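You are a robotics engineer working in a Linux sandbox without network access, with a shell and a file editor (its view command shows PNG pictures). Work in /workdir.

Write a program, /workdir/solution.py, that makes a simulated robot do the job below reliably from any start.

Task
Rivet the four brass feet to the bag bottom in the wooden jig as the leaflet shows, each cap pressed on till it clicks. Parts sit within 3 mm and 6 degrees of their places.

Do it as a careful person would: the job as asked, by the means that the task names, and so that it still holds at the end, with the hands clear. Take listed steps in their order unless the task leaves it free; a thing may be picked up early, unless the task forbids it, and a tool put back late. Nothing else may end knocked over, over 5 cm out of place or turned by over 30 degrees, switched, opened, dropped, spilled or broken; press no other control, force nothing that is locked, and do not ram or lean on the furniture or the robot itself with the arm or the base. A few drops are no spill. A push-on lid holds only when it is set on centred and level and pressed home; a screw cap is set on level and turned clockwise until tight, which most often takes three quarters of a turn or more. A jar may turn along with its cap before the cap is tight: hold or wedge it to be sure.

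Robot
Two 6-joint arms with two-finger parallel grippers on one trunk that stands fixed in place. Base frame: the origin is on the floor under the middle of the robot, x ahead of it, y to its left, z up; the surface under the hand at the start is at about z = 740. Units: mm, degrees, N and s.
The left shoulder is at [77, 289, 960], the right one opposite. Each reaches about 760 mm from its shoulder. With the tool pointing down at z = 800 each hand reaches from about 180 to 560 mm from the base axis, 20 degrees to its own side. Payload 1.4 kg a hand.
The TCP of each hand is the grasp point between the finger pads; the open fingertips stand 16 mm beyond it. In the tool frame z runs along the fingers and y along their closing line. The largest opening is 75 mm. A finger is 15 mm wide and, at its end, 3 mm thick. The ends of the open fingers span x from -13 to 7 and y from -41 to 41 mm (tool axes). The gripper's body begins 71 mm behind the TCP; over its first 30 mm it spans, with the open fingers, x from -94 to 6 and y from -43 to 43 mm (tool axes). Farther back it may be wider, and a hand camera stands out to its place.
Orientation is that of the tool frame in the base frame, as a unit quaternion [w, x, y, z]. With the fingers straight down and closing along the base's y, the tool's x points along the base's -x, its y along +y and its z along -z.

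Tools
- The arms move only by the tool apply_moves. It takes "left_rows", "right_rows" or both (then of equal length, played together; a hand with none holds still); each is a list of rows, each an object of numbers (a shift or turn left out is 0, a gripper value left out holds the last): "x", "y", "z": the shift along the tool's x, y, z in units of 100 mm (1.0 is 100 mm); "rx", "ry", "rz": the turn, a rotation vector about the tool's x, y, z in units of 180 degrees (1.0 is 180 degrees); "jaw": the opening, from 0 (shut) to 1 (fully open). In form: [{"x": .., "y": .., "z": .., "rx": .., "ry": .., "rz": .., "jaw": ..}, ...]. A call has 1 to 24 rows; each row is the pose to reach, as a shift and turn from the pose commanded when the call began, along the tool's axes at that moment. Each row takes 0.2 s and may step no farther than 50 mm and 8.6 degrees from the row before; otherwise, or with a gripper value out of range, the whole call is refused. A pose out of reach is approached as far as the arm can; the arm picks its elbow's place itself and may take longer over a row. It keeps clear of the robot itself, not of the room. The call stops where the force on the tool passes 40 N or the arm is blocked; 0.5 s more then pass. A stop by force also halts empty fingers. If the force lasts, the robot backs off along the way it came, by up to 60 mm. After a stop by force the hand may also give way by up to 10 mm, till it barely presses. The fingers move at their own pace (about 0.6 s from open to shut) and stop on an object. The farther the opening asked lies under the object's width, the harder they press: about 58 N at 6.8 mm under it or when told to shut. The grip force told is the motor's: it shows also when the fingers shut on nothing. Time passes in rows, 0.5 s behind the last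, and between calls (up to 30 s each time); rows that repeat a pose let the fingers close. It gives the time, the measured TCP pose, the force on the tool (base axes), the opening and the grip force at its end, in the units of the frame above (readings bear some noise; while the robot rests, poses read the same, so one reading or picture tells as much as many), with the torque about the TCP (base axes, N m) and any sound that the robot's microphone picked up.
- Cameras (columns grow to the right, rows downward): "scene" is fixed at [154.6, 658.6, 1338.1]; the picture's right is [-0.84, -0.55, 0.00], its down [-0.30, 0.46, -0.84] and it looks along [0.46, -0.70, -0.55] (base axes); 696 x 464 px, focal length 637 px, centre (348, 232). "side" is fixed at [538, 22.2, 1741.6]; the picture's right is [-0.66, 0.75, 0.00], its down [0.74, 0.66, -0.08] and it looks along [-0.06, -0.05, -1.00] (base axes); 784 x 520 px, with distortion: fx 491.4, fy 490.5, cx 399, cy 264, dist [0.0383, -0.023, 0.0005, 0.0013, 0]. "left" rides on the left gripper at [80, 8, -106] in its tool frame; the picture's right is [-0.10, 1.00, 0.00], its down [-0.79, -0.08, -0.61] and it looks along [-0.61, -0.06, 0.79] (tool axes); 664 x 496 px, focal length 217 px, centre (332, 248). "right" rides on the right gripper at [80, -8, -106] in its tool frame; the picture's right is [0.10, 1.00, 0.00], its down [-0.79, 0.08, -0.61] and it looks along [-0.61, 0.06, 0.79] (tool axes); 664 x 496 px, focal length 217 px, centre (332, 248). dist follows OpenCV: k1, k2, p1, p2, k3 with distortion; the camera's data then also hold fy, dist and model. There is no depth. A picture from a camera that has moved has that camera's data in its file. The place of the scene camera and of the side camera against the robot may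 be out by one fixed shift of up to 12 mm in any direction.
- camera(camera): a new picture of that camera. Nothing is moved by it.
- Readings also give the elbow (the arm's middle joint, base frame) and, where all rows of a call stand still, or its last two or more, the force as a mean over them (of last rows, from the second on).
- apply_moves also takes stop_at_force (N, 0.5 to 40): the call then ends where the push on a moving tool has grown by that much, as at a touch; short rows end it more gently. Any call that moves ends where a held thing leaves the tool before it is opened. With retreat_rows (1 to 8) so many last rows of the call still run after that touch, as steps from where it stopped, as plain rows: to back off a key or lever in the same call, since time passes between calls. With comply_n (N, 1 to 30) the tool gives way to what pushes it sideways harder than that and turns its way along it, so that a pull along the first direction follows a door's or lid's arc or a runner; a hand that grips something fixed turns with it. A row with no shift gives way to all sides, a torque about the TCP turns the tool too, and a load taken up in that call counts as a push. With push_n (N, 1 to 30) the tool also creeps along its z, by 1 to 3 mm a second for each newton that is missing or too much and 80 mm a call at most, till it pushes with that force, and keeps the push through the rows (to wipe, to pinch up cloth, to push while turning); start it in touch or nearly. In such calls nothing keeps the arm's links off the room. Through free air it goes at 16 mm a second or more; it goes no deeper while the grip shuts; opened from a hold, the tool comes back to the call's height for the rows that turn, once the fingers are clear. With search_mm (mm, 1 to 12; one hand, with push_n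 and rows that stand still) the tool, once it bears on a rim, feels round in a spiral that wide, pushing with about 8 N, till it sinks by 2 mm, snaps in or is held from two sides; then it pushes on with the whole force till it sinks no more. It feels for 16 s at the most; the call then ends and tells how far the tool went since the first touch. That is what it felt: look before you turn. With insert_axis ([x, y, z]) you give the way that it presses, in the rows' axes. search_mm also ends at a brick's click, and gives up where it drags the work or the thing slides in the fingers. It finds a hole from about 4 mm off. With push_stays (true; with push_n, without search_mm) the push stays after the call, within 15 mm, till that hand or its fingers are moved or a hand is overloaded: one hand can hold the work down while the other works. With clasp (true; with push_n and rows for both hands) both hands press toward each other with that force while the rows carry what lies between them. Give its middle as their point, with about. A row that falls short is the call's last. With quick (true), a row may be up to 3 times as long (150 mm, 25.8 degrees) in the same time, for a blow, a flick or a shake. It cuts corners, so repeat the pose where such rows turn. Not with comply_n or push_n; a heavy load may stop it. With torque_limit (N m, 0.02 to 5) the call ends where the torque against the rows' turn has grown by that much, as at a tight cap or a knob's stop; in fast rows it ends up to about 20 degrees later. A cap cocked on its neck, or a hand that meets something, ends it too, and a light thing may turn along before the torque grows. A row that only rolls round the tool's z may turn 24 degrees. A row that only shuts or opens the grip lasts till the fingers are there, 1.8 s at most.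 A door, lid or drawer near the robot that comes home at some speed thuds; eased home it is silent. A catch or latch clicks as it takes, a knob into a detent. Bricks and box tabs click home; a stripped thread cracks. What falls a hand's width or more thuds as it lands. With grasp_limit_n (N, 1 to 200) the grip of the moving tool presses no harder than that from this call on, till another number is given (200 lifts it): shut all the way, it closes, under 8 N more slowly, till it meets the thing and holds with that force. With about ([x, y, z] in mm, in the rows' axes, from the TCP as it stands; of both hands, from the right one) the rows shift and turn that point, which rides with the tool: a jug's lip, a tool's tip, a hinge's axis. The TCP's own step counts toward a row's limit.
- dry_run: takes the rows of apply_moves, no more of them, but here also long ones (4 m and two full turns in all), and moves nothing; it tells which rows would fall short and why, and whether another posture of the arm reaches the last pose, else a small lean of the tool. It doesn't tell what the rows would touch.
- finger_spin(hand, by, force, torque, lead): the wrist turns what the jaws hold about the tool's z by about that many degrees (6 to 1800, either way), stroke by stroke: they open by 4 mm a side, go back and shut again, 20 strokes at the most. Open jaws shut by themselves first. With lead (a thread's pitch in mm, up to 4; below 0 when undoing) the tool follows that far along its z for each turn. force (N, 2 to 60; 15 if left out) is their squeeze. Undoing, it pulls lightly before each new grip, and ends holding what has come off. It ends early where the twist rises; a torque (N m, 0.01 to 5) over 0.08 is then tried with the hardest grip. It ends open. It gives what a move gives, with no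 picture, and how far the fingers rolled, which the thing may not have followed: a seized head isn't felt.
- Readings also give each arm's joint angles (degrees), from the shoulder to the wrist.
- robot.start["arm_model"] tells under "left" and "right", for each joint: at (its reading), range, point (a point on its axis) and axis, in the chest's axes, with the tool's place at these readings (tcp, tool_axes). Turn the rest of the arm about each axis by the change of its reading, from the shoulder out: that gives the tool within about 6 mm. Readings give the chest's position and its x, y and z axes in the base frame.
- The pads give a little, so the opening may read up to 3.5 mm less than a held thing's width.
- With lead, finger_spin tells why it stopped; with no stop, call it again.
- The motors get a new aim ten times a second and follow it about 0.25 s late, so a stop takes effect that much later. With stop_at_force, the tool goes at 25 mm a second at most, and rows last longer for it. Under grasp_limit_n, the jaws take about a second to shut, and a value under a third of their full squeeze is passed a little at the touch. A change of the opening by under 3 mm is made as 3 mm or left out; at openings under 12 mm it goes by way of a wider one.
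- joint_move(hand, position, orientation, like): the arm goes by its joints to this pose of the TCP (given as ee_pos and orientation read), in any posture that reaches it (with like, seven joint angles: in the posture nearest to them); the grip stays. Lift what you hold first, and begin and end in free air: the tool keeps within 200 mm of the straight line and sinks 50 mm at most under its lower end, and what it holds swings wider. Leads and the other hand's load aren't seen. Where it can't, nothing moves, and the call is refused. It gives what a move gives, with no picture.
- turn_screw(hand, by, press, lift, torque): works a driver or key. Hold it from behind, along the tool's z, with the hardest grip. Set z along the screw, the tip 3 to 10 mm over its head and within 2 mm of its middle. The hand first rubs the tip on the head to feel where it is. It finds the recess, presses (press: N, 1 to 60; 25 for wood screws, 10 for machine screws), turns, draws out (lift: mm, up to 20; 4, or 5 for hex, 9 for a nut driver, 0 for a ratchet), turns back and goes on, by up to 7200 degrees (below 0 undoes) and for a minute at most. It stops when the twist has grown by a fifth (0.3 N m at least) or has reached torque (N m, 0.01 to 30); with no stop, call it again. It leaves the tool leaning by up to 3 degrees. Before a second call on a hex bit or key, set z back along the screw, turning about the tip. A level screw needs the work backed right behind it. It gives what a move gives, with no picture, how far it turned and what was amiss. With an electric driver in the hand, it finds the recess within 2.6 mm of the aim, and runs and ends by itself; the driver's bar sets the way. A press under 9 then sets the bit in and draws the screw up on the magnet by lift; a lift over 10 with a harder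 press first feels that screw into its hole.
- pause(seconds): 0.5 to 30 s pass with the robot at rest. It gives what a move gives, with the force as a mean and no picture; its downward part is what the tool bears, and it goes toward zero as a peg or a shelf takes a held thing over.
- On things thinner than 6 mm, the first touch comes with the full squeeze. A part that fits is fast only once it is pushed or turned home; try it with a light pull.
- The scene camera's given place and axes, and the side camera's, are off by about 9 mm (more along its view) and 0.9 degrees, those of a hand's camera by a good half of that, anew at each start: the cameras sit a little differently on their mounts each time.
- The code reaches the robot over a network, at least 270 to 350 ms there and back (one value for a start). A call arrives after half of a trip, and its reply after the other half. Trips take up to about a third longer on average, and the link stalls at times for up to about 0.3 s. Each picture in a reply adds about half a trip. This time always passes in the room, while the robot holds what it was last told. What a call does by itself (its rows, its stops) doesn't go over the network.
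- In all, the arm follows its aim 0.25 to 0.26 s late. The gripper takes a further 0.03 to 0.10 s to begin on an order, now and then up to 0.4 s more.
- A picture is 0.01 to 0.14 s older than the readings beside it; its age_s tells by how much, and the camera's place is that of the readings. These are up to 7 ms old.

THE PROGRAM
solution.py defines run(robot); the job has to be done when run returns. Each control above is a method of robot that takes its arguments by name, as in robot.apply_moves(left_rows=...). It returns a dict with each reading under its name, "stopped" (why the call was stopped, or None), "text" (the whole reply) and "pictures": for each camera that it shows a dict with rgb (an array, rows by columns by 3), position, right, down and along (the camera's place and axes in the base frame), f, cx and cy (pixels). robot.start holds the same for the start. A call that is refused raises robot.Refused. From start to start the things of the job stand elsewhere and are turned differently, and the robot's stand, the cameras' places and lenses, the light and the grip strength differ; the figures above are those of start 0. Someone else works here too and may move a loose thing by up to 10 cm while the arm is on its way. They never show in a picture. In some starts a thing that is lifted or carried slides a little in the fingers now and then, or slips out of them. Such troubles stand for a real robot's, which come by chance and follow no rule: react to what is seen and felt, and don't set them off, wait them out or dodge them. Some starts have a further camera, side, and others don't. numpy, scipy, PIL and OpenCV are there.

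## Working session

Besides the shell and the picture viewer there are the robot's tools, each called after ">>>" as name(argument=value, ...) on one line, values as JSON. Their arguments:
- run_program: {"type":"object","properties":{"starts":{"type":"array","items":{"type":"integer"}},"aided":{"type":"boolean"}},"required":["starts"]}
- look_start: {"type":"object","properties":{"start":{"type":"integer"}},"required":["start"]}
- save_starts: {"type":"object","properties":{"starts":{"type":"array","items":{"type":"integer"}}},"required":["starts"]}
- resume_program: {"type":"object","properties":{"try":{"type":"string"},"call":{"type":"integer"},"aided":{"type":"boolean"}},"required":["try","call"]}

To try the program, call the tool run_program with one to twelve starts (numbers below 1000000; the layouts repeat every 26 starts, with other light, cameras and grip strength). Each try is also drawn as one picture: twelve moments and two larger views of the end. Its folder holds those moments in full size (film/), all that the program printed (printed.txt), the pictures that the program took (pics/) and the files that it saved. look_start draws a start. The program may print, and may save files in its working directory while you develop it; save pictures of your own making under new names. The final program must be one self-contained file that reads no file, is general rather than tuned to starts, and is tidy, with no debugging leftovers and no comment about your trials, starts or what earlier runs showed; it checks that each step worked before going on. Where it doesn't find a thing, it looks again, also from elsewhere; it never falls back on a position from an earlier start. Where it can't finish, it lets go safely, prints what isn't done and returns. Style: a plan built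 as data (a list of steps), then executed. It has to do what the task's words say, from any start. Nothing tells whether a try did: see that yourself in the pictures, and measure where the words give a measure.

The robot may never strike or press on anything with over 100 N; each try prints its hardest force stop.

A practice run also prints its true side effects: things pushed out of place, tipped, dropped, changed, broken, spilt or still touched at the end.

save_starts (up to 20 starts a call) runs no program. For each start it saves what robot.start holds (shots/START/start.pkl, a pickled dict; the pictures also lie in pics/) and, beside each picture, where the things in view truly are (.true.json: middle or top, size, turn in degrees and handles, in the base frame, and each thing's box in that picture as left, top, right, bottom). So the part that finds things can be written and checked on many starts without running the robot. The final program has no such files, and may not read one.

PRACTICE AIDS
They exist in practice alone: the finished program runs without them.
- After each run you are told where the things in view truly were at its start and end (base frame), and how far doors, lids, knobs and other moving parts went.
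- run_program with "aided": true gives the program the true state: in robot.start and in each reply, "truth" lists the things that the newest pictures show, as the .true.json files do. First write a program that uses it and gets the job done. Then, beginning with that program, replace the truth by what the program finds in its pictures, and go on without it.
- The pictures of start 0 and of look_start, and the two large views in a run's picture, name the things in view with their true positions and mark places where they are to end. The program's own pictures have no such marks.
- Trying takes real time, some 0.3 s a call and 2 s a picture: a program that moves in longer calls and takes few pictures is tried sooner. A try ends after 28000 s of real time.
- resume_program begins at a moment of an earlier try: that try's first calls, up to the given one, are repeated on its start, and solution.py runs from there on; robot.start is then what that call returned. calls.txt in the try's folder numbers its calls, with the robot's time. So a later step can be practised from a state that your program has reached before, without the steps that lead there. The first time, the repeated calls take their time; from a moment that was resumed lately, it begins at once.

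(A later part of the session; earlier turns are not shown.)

View /workdir/runs/053_start230/film.png

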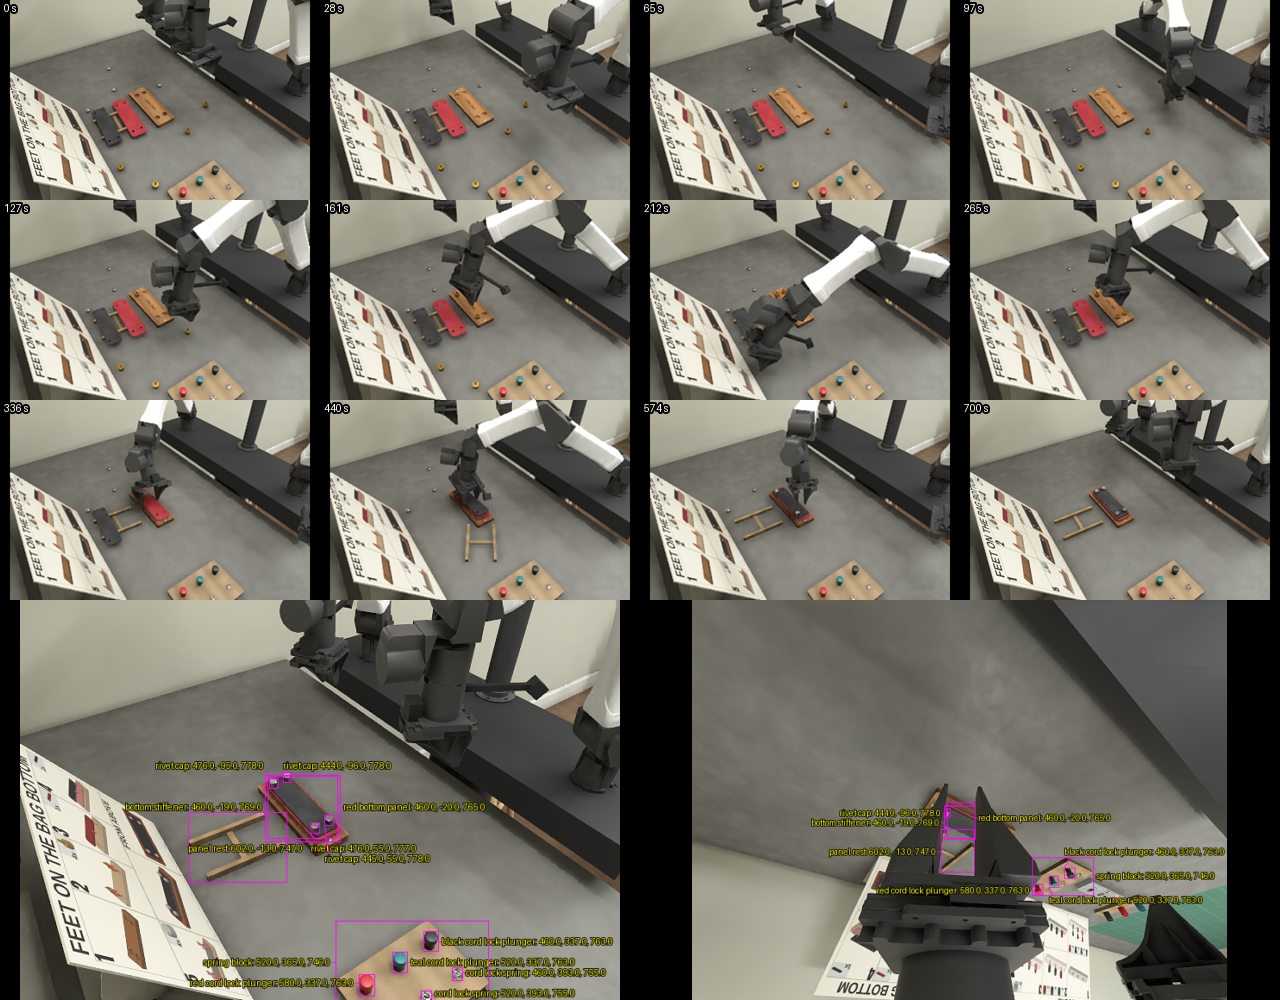

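>>> run_program(starts=[234,236,238,239,241,243,245,247,249,251,253,255])

```text
start 234: the program ran to its end; ended at 695 s after 377 calls; force stops 0; side effects: none; picture: runs/054_start234/film.png
truly, at the start (base frame, mm): red bottom panel middle [615.0, 68.0, 755.0], turned -97.0 degrees; bottom stiffener middle [701.0, 57.0, 756.0], turned -97.0 degrees; brass bag foot middle [396.0, 171.0, 754.0], turned -100.0 degrees; brass bag foot middle [680.0, 262.0, 754.0], turned 159.0 degrees; brass bag foot middle [433.0, -18.0, 754.0], turned 15.0 degrees; brass bag foot middle [519.0, 200.0, 754.0], turned 34.0 degrees; rivet cap middle [339.0, -3.0, 746.0], turned -67.0 degrees; rivet cap middle [567.0, -190.0, 746.0], turned -108.0 degrees; rivet cap middle [503.0, -270.0, 746.0], turned -178.0 degrees; rivet cap middle [439.0, 119.0, 746.0], turned -165.0 degrees; black cord lock plunger middle [510.0, 387.0, 763.0], turned -90.0 degrees; panel rest middle [659.0, 63.0, 747.0], turned -97.0 degrees; teal cord lock plunger middle [570.0, 387.0, 763.0], turned -90.0 degrees; cord lock spring middle [510.0, 443.0, 755.0], turned -90.0 degrees; spring block middle [570.0, 415.0, 746.0], turned -90.0 degrees
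truly, at the end (base frame, mm): red bottom panel middle [511.0, 30.0, 765.0], turned -90.0 degrees; bottom stiffener middle [510.0, 31.0, 769.0], turned -90.0 degrees; brass bag foot middle [494.0, 105.0, 764.0], turned 133.0 degrees; brass bag foot middle [494.0, -45.0, 764.0], turned 7.0 degrees; rivet cap middle [527.0, -45.0, 778.0], turned -94.0 degrees; rivet cap middle [494.0, 105.0, 777.0], turned -73.0 degrees; rivet cap middle [494.0, -45.0, 777.0], turned -160.0 degrees; rivet cap middle [526.0, 106.0, 778.0], turned -162.0 degrees; black cord lock plunger middle [510.0, 387.0, 763.0], turned -90.0 degrees; teal cord lock plunger middle [570.0, 387.0, 763.0], turned -90.0 degrees; panel rest middle [659.0, 65.0, 747.0], turned -97.0 degrees; spring block middle [570.0, 415.0, 746.0], turned -90.0 degrees; cord lock spring middle [570.0, 443.0, 755.0], turned -90.0 degrees; red cord lock plunger middle [630.0, 387.0, 763.0], turned -90.0 degrees
All four feet are riveted.

start 236: the program ran to its end; ended at 751 s after 389 calls; force stops 0; side effects: none; picture: runs/054_start236/film.png
truly, at the start (base frame, mm): red bottom panel middle [609.0, 17.0, 755.0], turned -92.0 degrees; bottom stiffener middle [696.0, 14.0, 756.0], turned -92.0 degrees; brass bag foot middle [402.0, -76.0, 754.0], turned 122.0 degrees; brass bag foot middle [369.0, 122.0, 754.0], turned 137.0 degrees; brass bag foot middle [447.0, 9.0, 754.0], turned 71.0 degrees; brass bag foot middle [577.0, 270.0, 754.0], turned 140.0 degrees; rivet cap middle [462.0, 105.0, 746.0], turned -53.0 degrees; rivet cap middle [512.0, -211.0, 746.0], turned 174.0 degrees; rivet cap middle [422.0, 96.0, 746.0], turned -48.0 degrees; rivet cap middle [609.0, -171.0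, 746.0], turned 117.0 degrees; black cord lock plunger middle [510.0, 337.0, 763.0], turned -90.0 degrees; teal cord lock plunger middle [570.0, 337.0, 763.0], turned -90.0 degrees; cord lock spring middle [510.0, 393.0, 755.0], turned -90.0 degrees; spring block middle [570.0, 365.0, 746.0], turned -90.0 degrees; cord lock spring middle [570.0, 393.0, 755.0], turned -90.0 degrees; red cord lock plunger middle [630.0, 337.0, 763.0], turned -90.0 degrees
truly, at the end (base frame, mm): red bottom panel middle [509.0, -21.0, 765.0], turned -90.0 degrees; bottom stiffener middle [509.0, -21.0, 769.0], turned -90.0 degrees; brass bag foot middle [526.0, -95.0, 764.0], turned 123.0 degrees; brass bag foot middle [525.0, 55.0, 764.0], turned 137.0 degrees; brass bag foot middle [494.0, -95.0, 764.0], turned 56.0 degrees; brass bag foot middle [494.0, 55.0, 764.0], turned 106.0 degrees; rivet cap middle [494.0, 55.0, 778.0], turned -54.0 degrees; rivet cap middle [526.0, -95.0, 778.0], turned 174.0 degrees; rivet cap middle [526.0, 55.0, 778.0], turned -49.0 degrees; rivet cap middle [494.0, -95.0, 777.0], turned 131.0 degrees; black cord lock plunger middle [510.0, 337.0, 763.0], turned -90.0 degrees; cord lock spring middle [510.0, 393.0, 755.0], turned -90.0 degrees; teal cord lock plunger middle [570.0, 337.0, 763.0], turned -90.0 degrees; spring block middle [570.0, 365.0, 746.0], turned -90.0 degrees; cord lock spring middle [570.0, 393.0, 755.0], turned -90.0 degrees; red cord lock plunger middle [630.0, 337.0, 763.0], turned -90.0 degrees
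All four feet are riveted.

start 238: the program ran to its end; ended at 682 s after 365 calls; force stops 0; side effects: none; picture: runs/054_start238/film.png
truly, at the start (base frame, mm): red bottom panel middle [554.0, 69.0, 755.0], turned -89.0 degrees; bottom stiffener middle [641.0, 71.0, 756.0], turned -89.0 degrees; brass bag foot middle [473.0, 235.0, 754.0], turned 170.0 degrees; brass bag foot middle [516.0, 353.0, 754.0], turned 114.0 degrees; brass bag foot middle [459.0, 282.0, 754.0], turned 96.0 degrees; brass bag foot middle [578.0, 252.0, 754.0], turned 105.0 degrees; rivet cap middle [605.0, -72.0, 746.0], turned -73.0 degrees; rivet cap middle [377.0, 43.0, 746.0], turned -159.0 degrees; rivet cap middle [378.0, -46.0, 746.0], turned -171.0 degrees; rivet cap middle [574.0, -119.0, 746.0], turned 102.0 degrees; black cord lock plunger middle [460.0, 437.0, 763.0], turned -90.0 degrees; cord lock spring middle [460.0, 493.0, 755.0], turned -90.0 degrees; teal cord lock plunger middle [520.0, 437.0, 763.0], turned -90.0 degrees; cord lock spring middle [520.0, 493.0, 755.0], turned -90.0 degrees; spring block middle [520.0, 465.0, 746.0], turned -90.0 degrees; red cord lock plunger middle [580.0, 437.0, 763.0], turned -90.0 degrees
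truly, at the end (base frame, mm): red bottom panel middle [461.0, 81.0, 765.0], turned -90.0 degrees; bottom stiffener middle [460.0, 82.0, 769.0], turned -90.0 degrees; brass bag foot middle [477.0, 155.0, 764.0], turned 168.0 degrees; brass bag foot middle [444.0, 6.0, 764.0], turned 69.0 degrees; brass bag foot middle [476.0, 5.0, 764.0], turned 65.0 degrees; brass bag foot middle [444.0, 156.0, 764.0], turned 85.0 degrees; rivet cap middle [444.0, 156.0, 777.0], turned -45.0 degrees; rivet cap middle [476.0, 6.0, 778.0], turned -146.0 degrees; rivet cap middle [477.0, 155.0, 778.0], turned -145.0 degrees; rivet cap middle [445.0, 6.0, 778.0], turned 116.0 degrees; black cord lock plunger middle [460.0, 437.0, 763.0], turned -90.0 degrees; panel rest middle [598.0, 72.0, 747.0], turned -89.0 degrees; teal cord lock plunger middle [520.0, 437.0, 763.0], turned -90.0 degrees; cord lock spring middle [460.0, 493.0, 755.0], turned -90.0 degrees; spring block middle [520.0, 465.0, 746.0], turned -90.0 degrees; red cord lock plunger middle [580.0, 437.0, 763.0], turned -90.0 degrees
All four feet are riveted.

start 239: the program ran to its end; ended at 659 s after 342 calls; force stops 0; side effects: none; picture: runs/054_start239/film.png
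truly, at the start (base frame, mm): red bottom panel middle [562.0, -4.0, 755.0], turned -98.0 degrees; bottom stiffener middle [648.0, -16.0, 756.0], turned -98.0 degrees; brass bag foot middle [348.0, 127.0, 754.0], turned 160.0 degrees; brass bag foot middle [376.0, 260.0, 754.0], turned 83.0 degrees; brass bag foot middle [556.0, 206.0, 754.0], turned -92.0 degrees; brass bag foot middle [449.0, 122.0, 754.0], turned -20.0 degrees; rivet cap middle [349.0, -213.0, 746.0], turned -170.0 degrees; rivet cap middle [614.0, -192.0, 746.0], turned 11.0 degrees; rivet cap middle [533.0, -136.0, 746.0], turned -134.0 degrees; rivet cap middle [423.0, -231.0, 746.0], turned -80.0 degrees; black cord lock plunger middle [460.0, 287.0, 763.0], turned -90.0 degrees; teal cord lock plunger middle [520.0, 287.0, 763.0], turned -90.0 degrees; cord lock spring middle [460.0, 343.0, 755.0], turned -90.0 degrees; spring block middle [520.0, 315.0, 746.0], turned -90.0 degrees; cord lock spring middle [520.0, 343.0, 755.0], turned -90.0 degrees; red cord lock plunger middle [580.0, 287.0, 763.0], turned -90.0 degrees
truly, at the end (base frame, mm): red bottom panel middle [461.0, -71.0, 765.0], turned -90.0 degrees; bottom stiffener middle [459.0, -69.0, 769.0], turned -90.0 degrees; brass bag foot middle [476.0, -145.0, 764.0], turned 115.0 degrees; brass bag foot middle [445.0, 5.0, 764.0], turned -108.0 degrees; brass bag foot middle [443.0, -145.0, 764.0], turned -52.0 degrees; rivet cap middle [475.0, -145.0, 778.0], turned -171.0 degrees; rivet cap middle [445.0, 5.0, 777.0], turned 26.0 degrees; rivet cap middle [443.0, -144.0, 778.0], turned -134.0 degrees; rivet cap middle [476.0, 5.0, 778.0], turned -66.0 degrees; black cord lock plunger middle [460.0, 287.0, 763.0], turned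 -90.0 degrees; teal cord lock plunger middle [520.0, 287.0, 763.0], turned -90.0 degrees; cord lock spring middle [460.0, 343.0, 755.0], turned -90.0 degrees; spring block middle [520.0, 315.0, 746.0], turned -90.0 degrees; red cord lock plunger middle [580.0, 287.0, 763.0], turned -90.0 degrees; cord lock spring middle [580.0, 343.0, 755.0], turned -90.0 degrees; panel rest middle [607.0, -8.0, 747.0], turned -98.0 degrees
All four feet are riveted.

start 241: the program ran to its end; ended at 722 s after 381 calls; force stops 0; side effects: none; picture: runs/054_start241/film.png
truly, at the start (base frame, mm): red bottom panel middle [545.0, -16.0, 755.0], turned -91.0 degrees; bottom stiffener middle [632.0, -17.0, 756.0], turned -91.0 degrees; brass bag foot middle [500.0, 265.0, 754.0], turned 12.0 degrees; brass bag foot middle [311.0, 65.0, 754.0], turned -176.0 degrees; brass bag foot middle [367.0, -29.0, 754.0], turned 152.0 degrees; brass bag foot middle [572.0, 145.0, 754.0], turned -158.0 degrees; rivet cap middle [540.0, -192.0, 746.0], turned 66.0 degrees; rivet cap middle [667.0, -240.0, 746.0], turned -32.0 degrees; rivet cap middle [396.0, -224.0, 746.0], turned -10.0 degrees; rivet cap middle [306.0, -25.0, 746.0], turned -21.0 degrees; black cord lock plunger middle [460.0, 337.0, 763.0], turned -90.0 degrees; teal cord lock plunger middle [520.0, 337.0, 763.0], turned -90.0 degrees; cord lock spring middle [460.0, 393.0, 755.0], turned -90.0 degrees; panel rest middle [590.0, -17.0, 747.0], turned -91.0 degrees; spring block middle [520.0, 365.0, 746.0], turned -90.0 degrees; red cord lock plunger middle [580.0, 337.0, 763.0], turned -90.0 degrees
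truly, at the end (base frame, mm): red bottom panel middle [459.0, -19.0, 765.0], turned -91.0 degrees; bottom stiffener middle [460.0, -19.0, 769.0], turned -90.0 degrees; brass bag foot middle [444.0, -94.0, 764.0], turned -34.0 degrees; brass bag foot middle [475.0, 56.0, 764.0], turned -163.0 degrees; brass bag foot middle [476.0, -95.0, 764.0], turned 136.0 degrees; brass bag foot middle [445.0, 56.0, 764.0], turned -171.0 degrees; rivet cap middle [444.0, -94.0, 777.0], turned 80.0 degrees; rivet cap middle [445.0, 56.0, 778.0], turned 12.0 degrees; rivet cap middle [475.0, -95.0, 778.0], turned 4.0 degrees; rivet cap middle [475.0, 56.0, 777.0], turned 4.0 degrees; black cord lock plunger middle [460.0, 337.0, 763.0], turned -90.0 degrees; teal cord lock plunger middle [520.0, 337.0, 763.0], turned -90.0 degrees; cord lock spring middle [460.0, 393.0, 755.0], turned -90.0 degrees; spring block middle [520.0, 365.0, 746.0], turned -90.0 degrees; cord lock spring middle [520.0, 393.0, 755.0], turned -90.0 degrees; red cord lock plunger middle [580.0, 337.0, 763.0], turned -90.0 degrees
All four feet are riveted.

start 243: the program ran to its end; ended at 563 s after 328 calls; force stops 0; side effects: none; picture: runs/054_start243/film.png
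truly, at the start (base frame, mm): red bottom panel middle [559.0, 197.0, 755.0], turned -90.0 degrees; bottom stiffener middle [646.0, 197.0, 756.0], turned -90.0 degrees; brass bag foot middle [328.0, 119.0, 754.0], turned 102.0 degrees; brass bag foot middle [391.0, 345.0, 754.0], turned -28.0 degrees; brass bag foot middle [455.0, 233.0, 754.0], turned 103.0 degrees; brass bag foot middle [373.0, 163.0, 754.0], turned 18.0 degrees; rivet cap middle [506.0, -228.0, 746.0], turned -96.0 degrees; rivet cap middle [402.0, 33.0, 746.0], turned -77.0 degrees; rivet cap middle [655.0, -44.0, 746.0], turned 158.0 degrees; rivet cap middle [361.0, 51.0, 746.0], turned -139.0 degrees; black cord lock plunger middle [460.0, 437.0, 763.0], turned -90.0 degrees; panel rest middle [604.0, 197.0, 747.0], turned -90.0 degrees; teal cord lock plunger middle [520.0, 437.0, 763.0], turned -90.0 degrees; cord lock spring middle [460.0, 493.0, 755.0], turned -90.0 degrees; spring block middle [520.0, 465.0, 746.0], turned -90.0 degrees; red cord lock plunger middle [580.0, 437.0, 763.0], turned -90.0 degrees
truly, at the end (base frame, mm): red bottom panel middle [459.0, 81.0, 765.0], turned -90.0 degrees; bottom stiffener middle [459.0, 81.0, 769.0], turned -90.0 degrees; brass bag foot middle [475.0, 5.0, 764.0], turned 104.0 degrees; brass bag foot middle [475.0, 156.0, 764.0], turned -56.0 degrees; brass bag foot middle [444.0, 155.0, 764.0], turned 91.0 degrees; brass bag foot middle [444.0, 5.0, 764.0], turned 19.0 degrees; rivet cap middle [444.0, 5.0, 778.0], turned -79.0 degrees; rivet cap middle [476.0, 156.0, 778.0], turned -90.0 degrees; rivet cap middle [444.0, 156.0, 778.0], turned -155.0 degrees; rivet cap middle [475.0, 5.0, 778.0], turned -122.0 degrees; black cord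 lock plunger middle [460.0, 437.0, 763.0], turned -90.0 degrees; panel rest middle [603.0, 197.0, 747.0], turned -90.0 degrees; teal cord lock plunger middle [520.0, 437.0, 763.0], turned -90.0 degrees; spring block middle [520.0, 465.0, 746.0], turned -90.0 degrees; red cord lock plunger middle [580.0, 437.0, 763.0], turned -90.0 degrees
All four feet are riveted.

start 245: the program ran to its end; ended at 717 s after 367 calls; force stops 0; side effects: none; picture: runs/054_start245/film.png
truly, at the start (base frame, mm): red bottom panel middle [555.0, 39.0, 755.0], turned -87.0 degrees; bottom stiffener middle [642.0, 44.0, 756.0], turned -87.0 degrees; brass bag foot middle [502.0, 248.0, 754.0], turned 172.0 degrees; brass bag foot middle [485.0, 175.0, 754.0], turned -180.0 degrees; brass bag foot middle [372.0, 71.0, 754.0], turned 91.0 degrees; brass bag foot middle [649.0, 228.0, 754.0], turned -90.0 degrees; rivet cap middle [629.0, -209.0, 746.0], turned 106.0 degrees; rivet cap middle [484.0, -105.0, 746.0], turned -101.0 degrees; rivet cap middle [497.0, -181.0, 746.0], turned 119.0 degrees; rivet cap middle [382.0, 15.0, 746.0], turned 31.0 degrees; panel rest middle [600.0, 41.0, 747.0], turned -87.0 degrees; black cord lock plunger middle [460.0, 387.0, 763.0], turned -90.0 degrees; teal cord lock plunger middle [520.0, 387.0, 763.0], turned -90.0 degrees; cord lock spring middle [460.0, 443.0, 755.0], turned -90.0 degrees; spring block middle [520.0, 415.0, 746.0], turned -90.0 degrees; red cord lock plunger middle [580.0, 387.0, 763.0], turned -90.0 degrees
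truly, at the end (base frame, mm): red bottom panel middle [460.0, 31.0, 765.0], turned -91.0 degrees; bottom stiffener middle [460.0, 30.0, 769.0], turned -90.0 degrees; brass bag foot middle [443.0, -44.0, 764.0], turned 141.0 degrees; brass bag foot middle [476.0, 106.0, 764.0], turned 166.0 degrees; brass bag foot middle [476.0, -45.0, 764.0], turned 60.0 degrees; brass bag foot middle [444.0, 106.0, 764.0], turned -116.0 degrees; rivet cap middle [444.0, 106.0, 777.0], turned 141.0 degrees; rivet cap middle [443.0, -44.0, 777.0], turned -147.0 degrees; rivet cap middle [476.0, 106.0, 777.0], turned 151.0 degrees; rivet cap middle [476.0, -45.0, 778.0], turned 16.0 degrees; black cord lock plunger middle [460.0, 387.0, 763.0], turned -90.0 degrees; teal cord lock plunger middle [520.0, 387.0, 763.0], turned -90.0 degrees; cord lock spring middle [460.0, 443.0, 755.0], turned -90.0 degrees; spring block middle [520.0, 415.0, 746.0], turned -90.0 degrees; panel rest middle [602.0, 44.0, 747.0], turned -87.0 degrees; red cord lock plunger middle [580.0, 387.0, 763.0], turned -90.0 degrees
stand foot 1 in its pocket: the foot is not where it was
All four feet are riveted.

start 247: the program ran to its end; ended at 596 s after 321 calls; force stops 0; side effects: none; picture: runs/054_start247/film.png
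truly, at the start (base frame, mm): red bottom panel middle [553.0, -132.0, 755.0], turned -92.0 degrees; bottom stiffener middle [639.0, -135.0, 756.0], turned -92.0 degrees; brass bag foot middle [380.0, -52.0, 754.0], turned 69.0 degrees; brass bag foot middle [491.0, 99.0, 754.0], turned -55.0 degrees; brass bag foot middle [500.0, 179.0, 754.0], turned 21.0 degrees; brass bag foot middle [431.0, 72.0, 754.0], turned -128.0 degrees; rivet cap middle [268.0, -41.0, 746.0], turned -16.0 degrees; rivet cap middle [365.0, -190.0, 746.0], turned 51.0 degrees; rivet cap middle [622.0, -260.0, 746.0], turned 162.0 degrees; rivet cap middle [313.0, -121.0, 746.0], turned -116.0 degrees; black cord lock plunger middle [460.0, 287.0, 763.0], turned -90.0 degrees; teal cord lock plunger middle [520.0, 287.0, 763.0], turned -90.0 degrees; panel rest middle [597.0, -133.0, 747.0], turned -92.0 degrees; cord lock spring middle [460.0, 343.0, 755.0], turned -90.0 degrees; spring block middle [520.0, 315.0, 746.0], turned -90.0 degrees; cord lock spring middle [520.0, 343.0, 755.0], turned -90.0 degrees
truly, at the end (base frame, mm): red bottom panel middle [460.0, -69.0, 765.0], turned -90.0 degrees; bottom stiffener middle [460.0, -71.0, 769.0], turned -90.0 degrees; brass bag foot middle [476.0, -145.0, 764.0], turned 39.0 degrees; brass bag foot middle [444.0, -145.0, 764.0], turned -70.0 degrees; brass bag foot middle [476.0, 5.0, 764.0], turned -128.0 degrees; rivet cap middle [444.0, -145.0, 778.0], turned -46.0 degrees; rivet cap middle [476.0, 5.0, 778.0], turned 66.0 degrees; rivet cap middle [444.0, 6.0, 778.0], turned -153.0 degrees; rivet cap middle [476.0, -145.0, 778.0], turned -130.0 degrees; black cord lock plunger middle [460.0, 287.0, 763.0], turned -90.0 degrees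; cord lock spring middle [460.0, 343.0, 755.0], turned -90.0 degrees; teal cord lock plunger middle [520.0, 287.0, 763.0], turned -90.0 degrees; spring block middle [520.0, 315.0, 746.0], turned -90.0 degrees; cord lock spring middle [520.0, 343.0, 755.0], turned -90.0 degrees; red cord lock plunger middle [580.0, 287.0, 763.0], turned -90.0 degrees; panel rest middle [605.0, -139.0, 747.0], turned -92.0 degrees
All four feet are riveted.

start 249: the program ran to its end; ended at 590 s after 319 calls; force stops 0; side effects: none; picture: runs/054_start249/film.png
truly, at the start (base frame, mm): red bottom panel middle [578.0, 79.0, 755.0], turned -93.0 degrees; bottom stiffener middle [665.0, 75.0, 756.0], turned -93.0 degrees; brass bag foot middle [595.0, 311.0, 754.0], turned 19.0 degrees; brass bag foot middle [302.0, 149.0, 754.0], turned 153.0 degrees; brass bag foot middle [559.0, 224.0, 754.0], turned 154.0 degrees; brass bag foot middle [592.0, 264.0, 754.0], turned -170.0 degrees; rivet cap middle [358.0, 4.0, 746.0], turned -29.0 degrees; rivet cap middle [319.0, 77.0, 746.0], turned 24.0 degrees; rivet cap middle [445.0, -246.0, 746.0], turned 90.0 degrees; rivet cap middle [377.0, 82.0, 746.0], turned 38.0 degrees; black cord lock plunger middle [460.0, 437.0, 763.0], turned -90.0 degrees; teal cord lock plunger middle [520.0, 437.0, 763.0], turned -90.0 degrees; cord lock spring middle [460.0, 493.0, 755.0], turned -90.0 degrees; spring block middle [520.0, 465.0, 746.0], turned -90.0 degrees; red cord lock plunger middle [580.0, 437.0, 763.0], turned -90.0 degrees; cord lock spring middle [520.0, 493.0, 755.0], turned -90.0 degrees
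truly, at the end (base frame, mm): red bottom panel middle [460.0, 79.0, 765.0], turned -90.0 degrees; bottom stiffener middle [460.0, 81.0, 769.0], turned -90.0 degrees; brass bag foot middle [443.0, 155.0, 764.0], turned 7.0 degrees; brass bag foot middle [476.0, 5.0, 764.0], turned 159.0 degrees; brass bag foot middle [476.0, 155.0, 764.0], turned 145.0 degrees; brass bag foot middle [444.0, 5.0, 764.0], turned 150.0 degrees; rivet cap middle [444.0, 5.0, 778.0], turned -40.0 degrees; rivet cap middle [476.0, 156.0, 778.0], turned 60.0 degrees; rivet cap middle [476.0, 5.0, 778.0], turned 124.0 degrees; rivet cap middle [444.0, 155.0, 778.0], turned 42.0 degrees; black cord lock plunger middle [460.0, 437.0, 763.0], turned -90.0 degrees; teal cord lock plunger middle [520.0, 437.0, 763.0], turned -90.0 degrees; panel rest middle [624.0, 80.0, 747.0], turned -93.0 degrees; spring block middle [520.0, 465.0, 746.0], turned -90.0 degrees; red cord lock plunger middle [580.0, 437.0, 763.0], turned -90.0 degrees; cord lock spring middle [580.0, 493.0, 755.0], turned -90.0 degrees
All four feet are riveted.

start 251: the program ran to its end; ended at 659 s after 365 calls; force stops 0; side effects: none; picture: runs/054_start251/film.png
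truly, at the start (base frame, mm): red bottom panel middle [610.0, -120.0, 755.0], turned -90.0 degrees; bottom stiffener middle [697.0, -120.0, 756.0], turned -90.0 degrees; brass bag foot middle [454.0, -266.0, 754.0], turned 16.0 degrees; brass bag foot middle [355.0, -22.0, 754.0], turned -141.0 degrees; brass bag foot middle [457.0, 54.0, 754.0], turned 173.0 degrees; brass bag foot middle [350.0, 95.0, 754.0], turned -171.0 degrees; rivet cap middle [388.0, -193.0, 746.0], turned 142.0 degrees; rivet cap middle [597.0, -421.0, 746.0], turned -148.0 degrees; rivet cap middle [720.0, -347.0, 746.0], turned -85.0 degrees; rivet cap middle [534.0, 27.0, 746.0], turned 1.0 degrees; black cord lock plunger middle [510.0, 237.0, 763.0], turned -90.0 degrees; cord lock spring middle [510.0, 293.0, 755.0], turned -90.0 degrees; teal cord lock plunger middle [570.0, 237.0, 763.0], turned -90.0 degrees; spring block middle [570.0, 265.0, 746.0], turned -90.0 degrees; cord lock spring middle [570.0, 293.0, 755.0], turned -90.0 degrees; red cord lock plunger middle [630.0, 237.0, 763.0], turned -90.0 degrees
truly, at the end (base frame, mm): red bottom panel middle [509.0, -120.0, 765.0], turned -90.0 degrees; bottom stiffener middle [509.0, -121.0, 769.0], turned -90.0 degrees; brass bag foot middle [526.0, -195.0, 764.0], turned 30.0 degrees; brass bag foot middle [526.0, -45.0, 764.0], turned -157.0 degrees; brass bag foot middle [494.0, -45.0, 764.0], turned 160.0 degrees; rivet cap middle [526.0, -196.0, 778.0], turned 142.0 degrees; rivet cap middle [526.0, -45.0, 778.0], turned -101.0 degrees; rivet cap middle [494.0, -45.0, 777.0], turned -51.0 degrees; rivet cap middle [494.0, -195.0, 777.0], turned -15.0 degrees; black cord lock plunger middle [510.0, 237.0, 763.0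], turned -90.0 degrees; cord lock spring middle [510.0, 293.0, 755.0], turned -90.0 degrees; teal cord lock plunger middle [570.0, 237.0, 763.0], turned -90.0 degrees; spring block middle [570.0, 265.0, 746.0], turned -90.0 degrees; cord lock spring middle [570.0, 293.0, 755.0], turned -90.0 degrees; red cord lock plunger middle [630.0, 237.0, 763.0], turned -90.0 degrees; cord lock spring middle [630.0, 293.0, 755.0], turned -90.0 degrees
All four feet are riveted.

start 253: the program ran to its end; ended at 601 s after 324 calls; force stops 0; side effects: none; picture: runs/054_start253/film.png
truly, at the start (base frame, mm): red bottom panel middle [555.0, -34.0, 755.0], turned -92.0 degrees; bottom stiffener middle [642.0, -37.0, 756.0], turned -92.0 degrees; brass bag foot middle [542.0, 111.0, 754.0], turned -106.0 degrees; brass bag foot middle [301.0, 141.0, 754.0], turned 146.0 degrees; brass bag foot middle [628.0, 220.0, 754.0], turned -6.0 degrees; brass bag foot middle [582.0, 173.0, 754.0], turned 117.0 degrees; rivet cap middle [569.0, -207.0, 746.0], turned -2.0 degrees; rivet cap middle [581.0, -271.0, 746.0], turned -42.0 degrees; rivet cap middle [369.0, -44.0, 746.0], turned 103.0 degrees; rivet cap middle [519.0, -335.0, 746.0], turned 133.0 degrees; black cord lock plunger middle [460.0, 337.0, 763.0], turned -90.0 degrees; teal cord lock plunger middle [520.0, 337.0, 763.0], turned -90.0 degrees; cord lock spring middle [460.0, 393.0, 755.0], turned -90.0 degrees; spring block middle [520.0, 365.0, 746.0], turned -90.0 degrees; cord lock spring middle [520.0, 393.0, 755.0], turned -90.0 degrees; red cord lock plunger middle [580.0, 337.0, 763.0], turned -90.0 degrees
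truly, at the end (base frame, mm): red bottom panel middle [460.0, -19.0, 765.0], turned -90.0 degrees; bottom stiffener middle [460.0, -20.0, 769.0], turned -90.0 degrees; brass bag foot middle [476.0, 55.0, 764.0], turned -116.0 degrees; brass bag foot middle [476.0, -95.0, 764.0], turned 122.0 degrees; brass bag foot middle [443.0, 55.0, 764.0], turned -32.0 degrees; brass bag foot middle [444.0, -95.0, 764.0], turned 91.0 degrees; rivet cap middle [444.0, -95.0, 778.0], turned 18.0 degrees; rivet cap middle [443.0, 55.0, 778.0], turned 8.0 degrees; rivet cap middle [476.0, -95.0, 778.0], turned 93.0 degrees; rivet cap middle [476.0, 55.0, 778.0], turned -177.0 degrees; black cord lock plunger middle [460.0, 337.0, 763.0], turned -90.0 degrees; teal cord lock plunger middle [520.0, 337.0, 763.0], turned -90.0 degrees; cord lock spring middle [460.0, 393.0, 755.0], turned -90.0 degrees; spring block middle [520.0, 365.0, 746.0], turned -90.0 degrees; red cord lock plunger middle [580.0, 337.0, 763.0], turned -90.0 degrees; cord lock spring middle [580.0, 393.0, 755.0], turned -90.0 degrees
All four feet are riveted.

start 255: the program ran to its end; ended at 631 s after 347 calls; force stops 0; side effects: none; picture: runs/054_start255/film.png
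truly, at the start (base frame, mm): red bottom panel middle [560.0, -70.0, 755.0], turned -90.0 degrees; bottom stiffener middle [647.0, -70.0, 756.0], turned -90.0 degrees; brass bag foot middle [521.0, 127.0, 754.0], turned -107.0 degrees; brass bag foot middle [635.0, 143.0, 754.0], turned 164.0 degrees; brass bag foot middle [487.0, -214.0, 754.0], turned 0.0 degrees; brass bag foot middle [506.0, 67.0, 754.0], turned -15.0 degrees; rivet cap middle [338.0, -313.0, 746.0], turned -13.0 degrees; rivet cap middle [443.0, -308.0, 746.0], turned -37.0 degrees; rivet cap middle [343.0, -72.0, 746.0], turned 37.0 degrees; rivet cap middle [603.0, -390.0, 746.0], turned -74.0 degrees; black cord lock plunger middle [460.0, 287.0, 763.0], turned -90.0 degrees; teal cord lock plunger middle [520.0, 287.0, 763.0], turned -90.0 degrees; cord lock spring middle [460.0, 343.0, 755.0], turned -90.0 degrees; spring block middle [520.0, 315.0, 746.0], turned -90.0 degrees; red cord lock plunger middle [580.0, 287.0, 763.0], turned -90.0 degrees; panel rest middle [605.0, -70.0, 747.0], turned -90.0 degrees
truly, at the end (base frame, mm): red bottom panel middle [459.0, -70.0, 765.0], turned -90.0 degrees; bottom stiffener middle [459.0, -70.0, 769.0], turned -90.0 degrees; brass bag foot middle [475.0, 5.0, 764.0], turned -110.0 degrees; brass bag foot middle [444.0, 5.0, 764.0], turned 130.0 degrees; brass bag foot middle [476.0, -145.0, 764.0], turned 21.0 degrees; brass bag foot middle [443.0, -145.0, 764.0], turned -34.0 degrees; rivet cap middle [476.0, -145.0, 778.0], turned 14.0 degrees; rivet cap middle [475.0, 5.0, 777.0], turned 5.0 degrees; rivet cap middle [443.0, -146.0, 778.0], turned 18.0 degrees; rivet cap middle [444.0, 5.0, 778.0], turned -33.0 degrees; black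 cord lock plunger middle [460.0, 287.0, 763.0], turned -90.0 degrees; teal cord lock plunger middle [520.0, 287.0, 763.0], turned -90.0 degrees; spring block middle [520.0, 315.0, 746.0], turned -90.0 degrees; red cord lock plunger middle [580.0, 287.0, 763.0], turned -90.0 degrees; panel rest middle [604.0, -73.0, 747.0], turned -90.0 degrees
stand foot 1 in its pocket: the foot is not where it was
All four feet are riveted.
```

```bash
cd /workdir && md5sum solution.py solution_053.py runs/053_start209/solution.py runs/054_start255/solution.py && for d in runs/053_* runs/054_*; do echo "$d $(tr '\n' '|' < $d/printed.txt)"; done; grep -nE "open\(|pickle|truth|imwrite|#" solution.py | wc -l; grep -n "clicks +=\|snap" solution.py
```

```text
f6c06871f667ae65ccfe11adb23f35a2  solution.py
f6c06871f667ae65ccfe11adb23f35a2  solution_053.py
f6c06871f667ae65ccfe11adb23f35a2  runs/053_start209/solution.py
f6c06871f667ae65ccfe11adb23f35a2  runs/054_start255/solution.py
runs/053_start209 stand foot 1 in its pocket: the foot is not between the fingers|All four feet are riveted.|
runs/053_start211 All four feet are riveted.|
runs/053_start214 All four feet are riveted.|
runs/053_start216 All four feet are riveted.|
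runs/053_start218 All four feet are riveted.|
runs/053_start220 All four feet are riveted.|
runs/053_start222 All four feet are riveted.|
runs/053_start224 All four feet are riveted.|
runs/053_start226 All four feet are riveted.|
runs/053_start228 stand foot 1 in its pocket: the foot is not where it was|All four feet are riveted.|
runs/053_start230 All four feet are riveted.|
runs/053_start232 stand foot 3 in its pocket: the foot is not where it was|All four feet are riveted.|
runs/054_start234 All four feet are riveted.|
runs/054_start236 All four feet are riveted.|
runs/054_start238 All four feet are riveted.|
runs/054_start239 All four feet are riveted.|
runs/054_start241 All four feet are riveted.|
runs/054_start243 All four feet are riveted.|
runs/054_start245 stand foot 1 in its pocket: the foot is not where it was|All four feet are riveted.|
runs/054_start247 All four feet are riveted.|
runs/054_start249 All four feet are riveted.|
runs/054_start251 All four feet are riveted.|
runs/054_start253 All four feet are riveted.|
runs/054_start255 stand foot 1 in its pocket: the foot is not where it was|All four feet are riveted.|
0
927:        self.clicks += any(sound in line for line in reply["text"].splitlines() if "heard" in line for sound in ("snap", "click"))
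```

View /workdir/runs/054_start234/film.png

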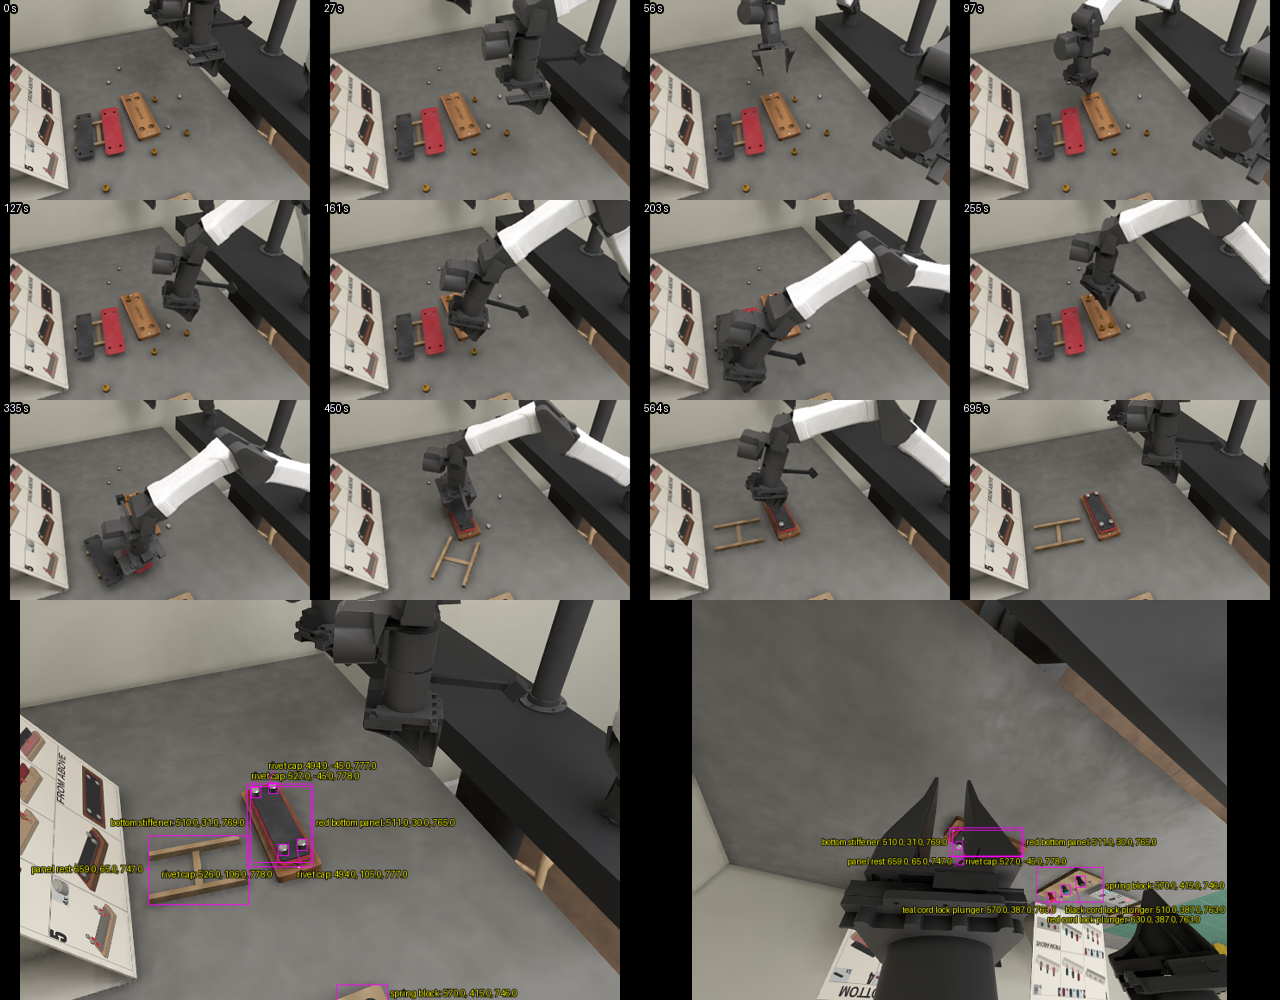

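View /workdir/runs/053_start209/film.png

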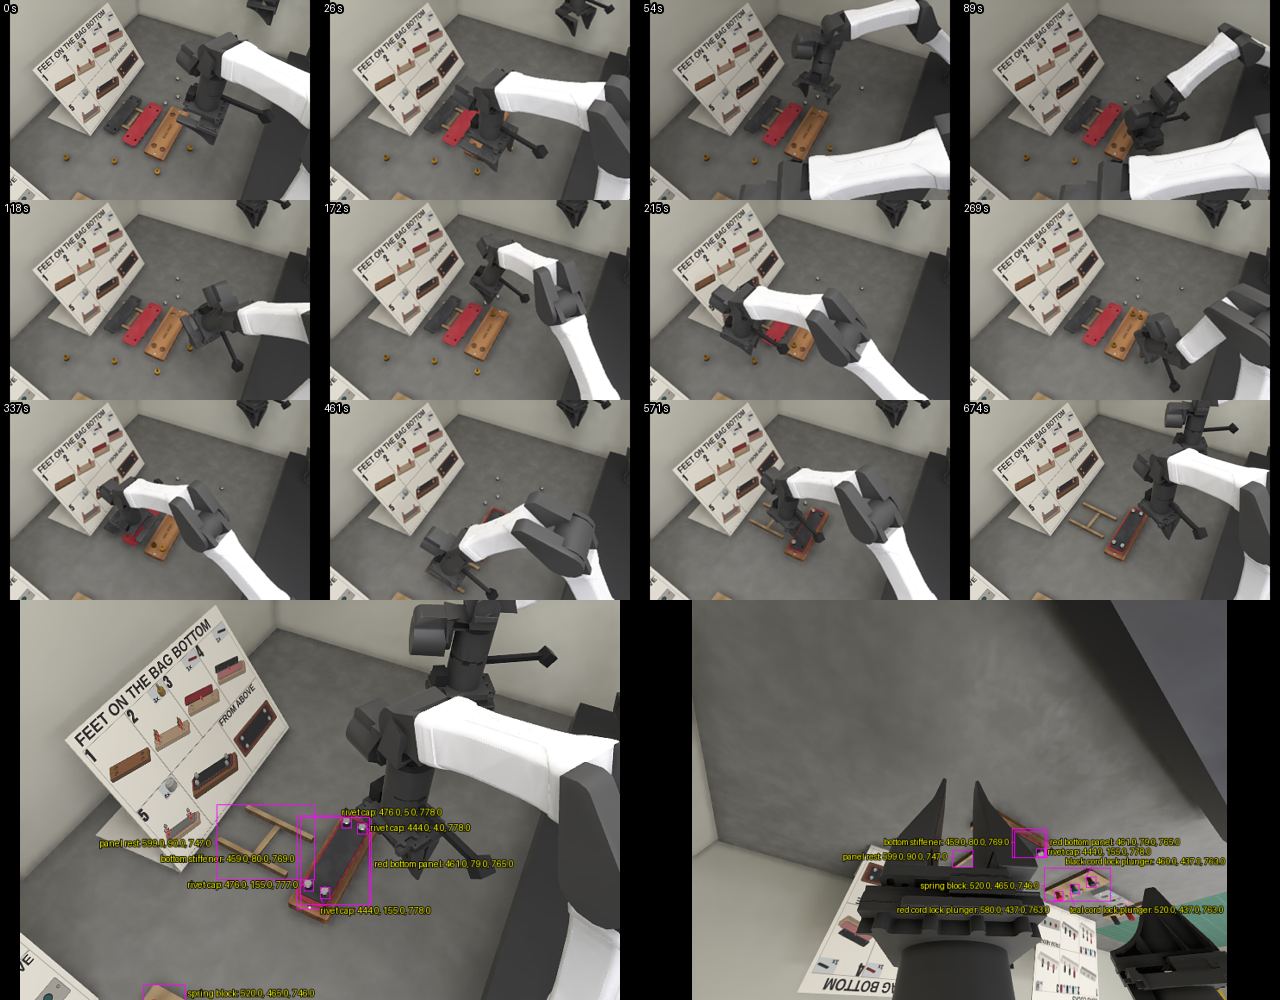

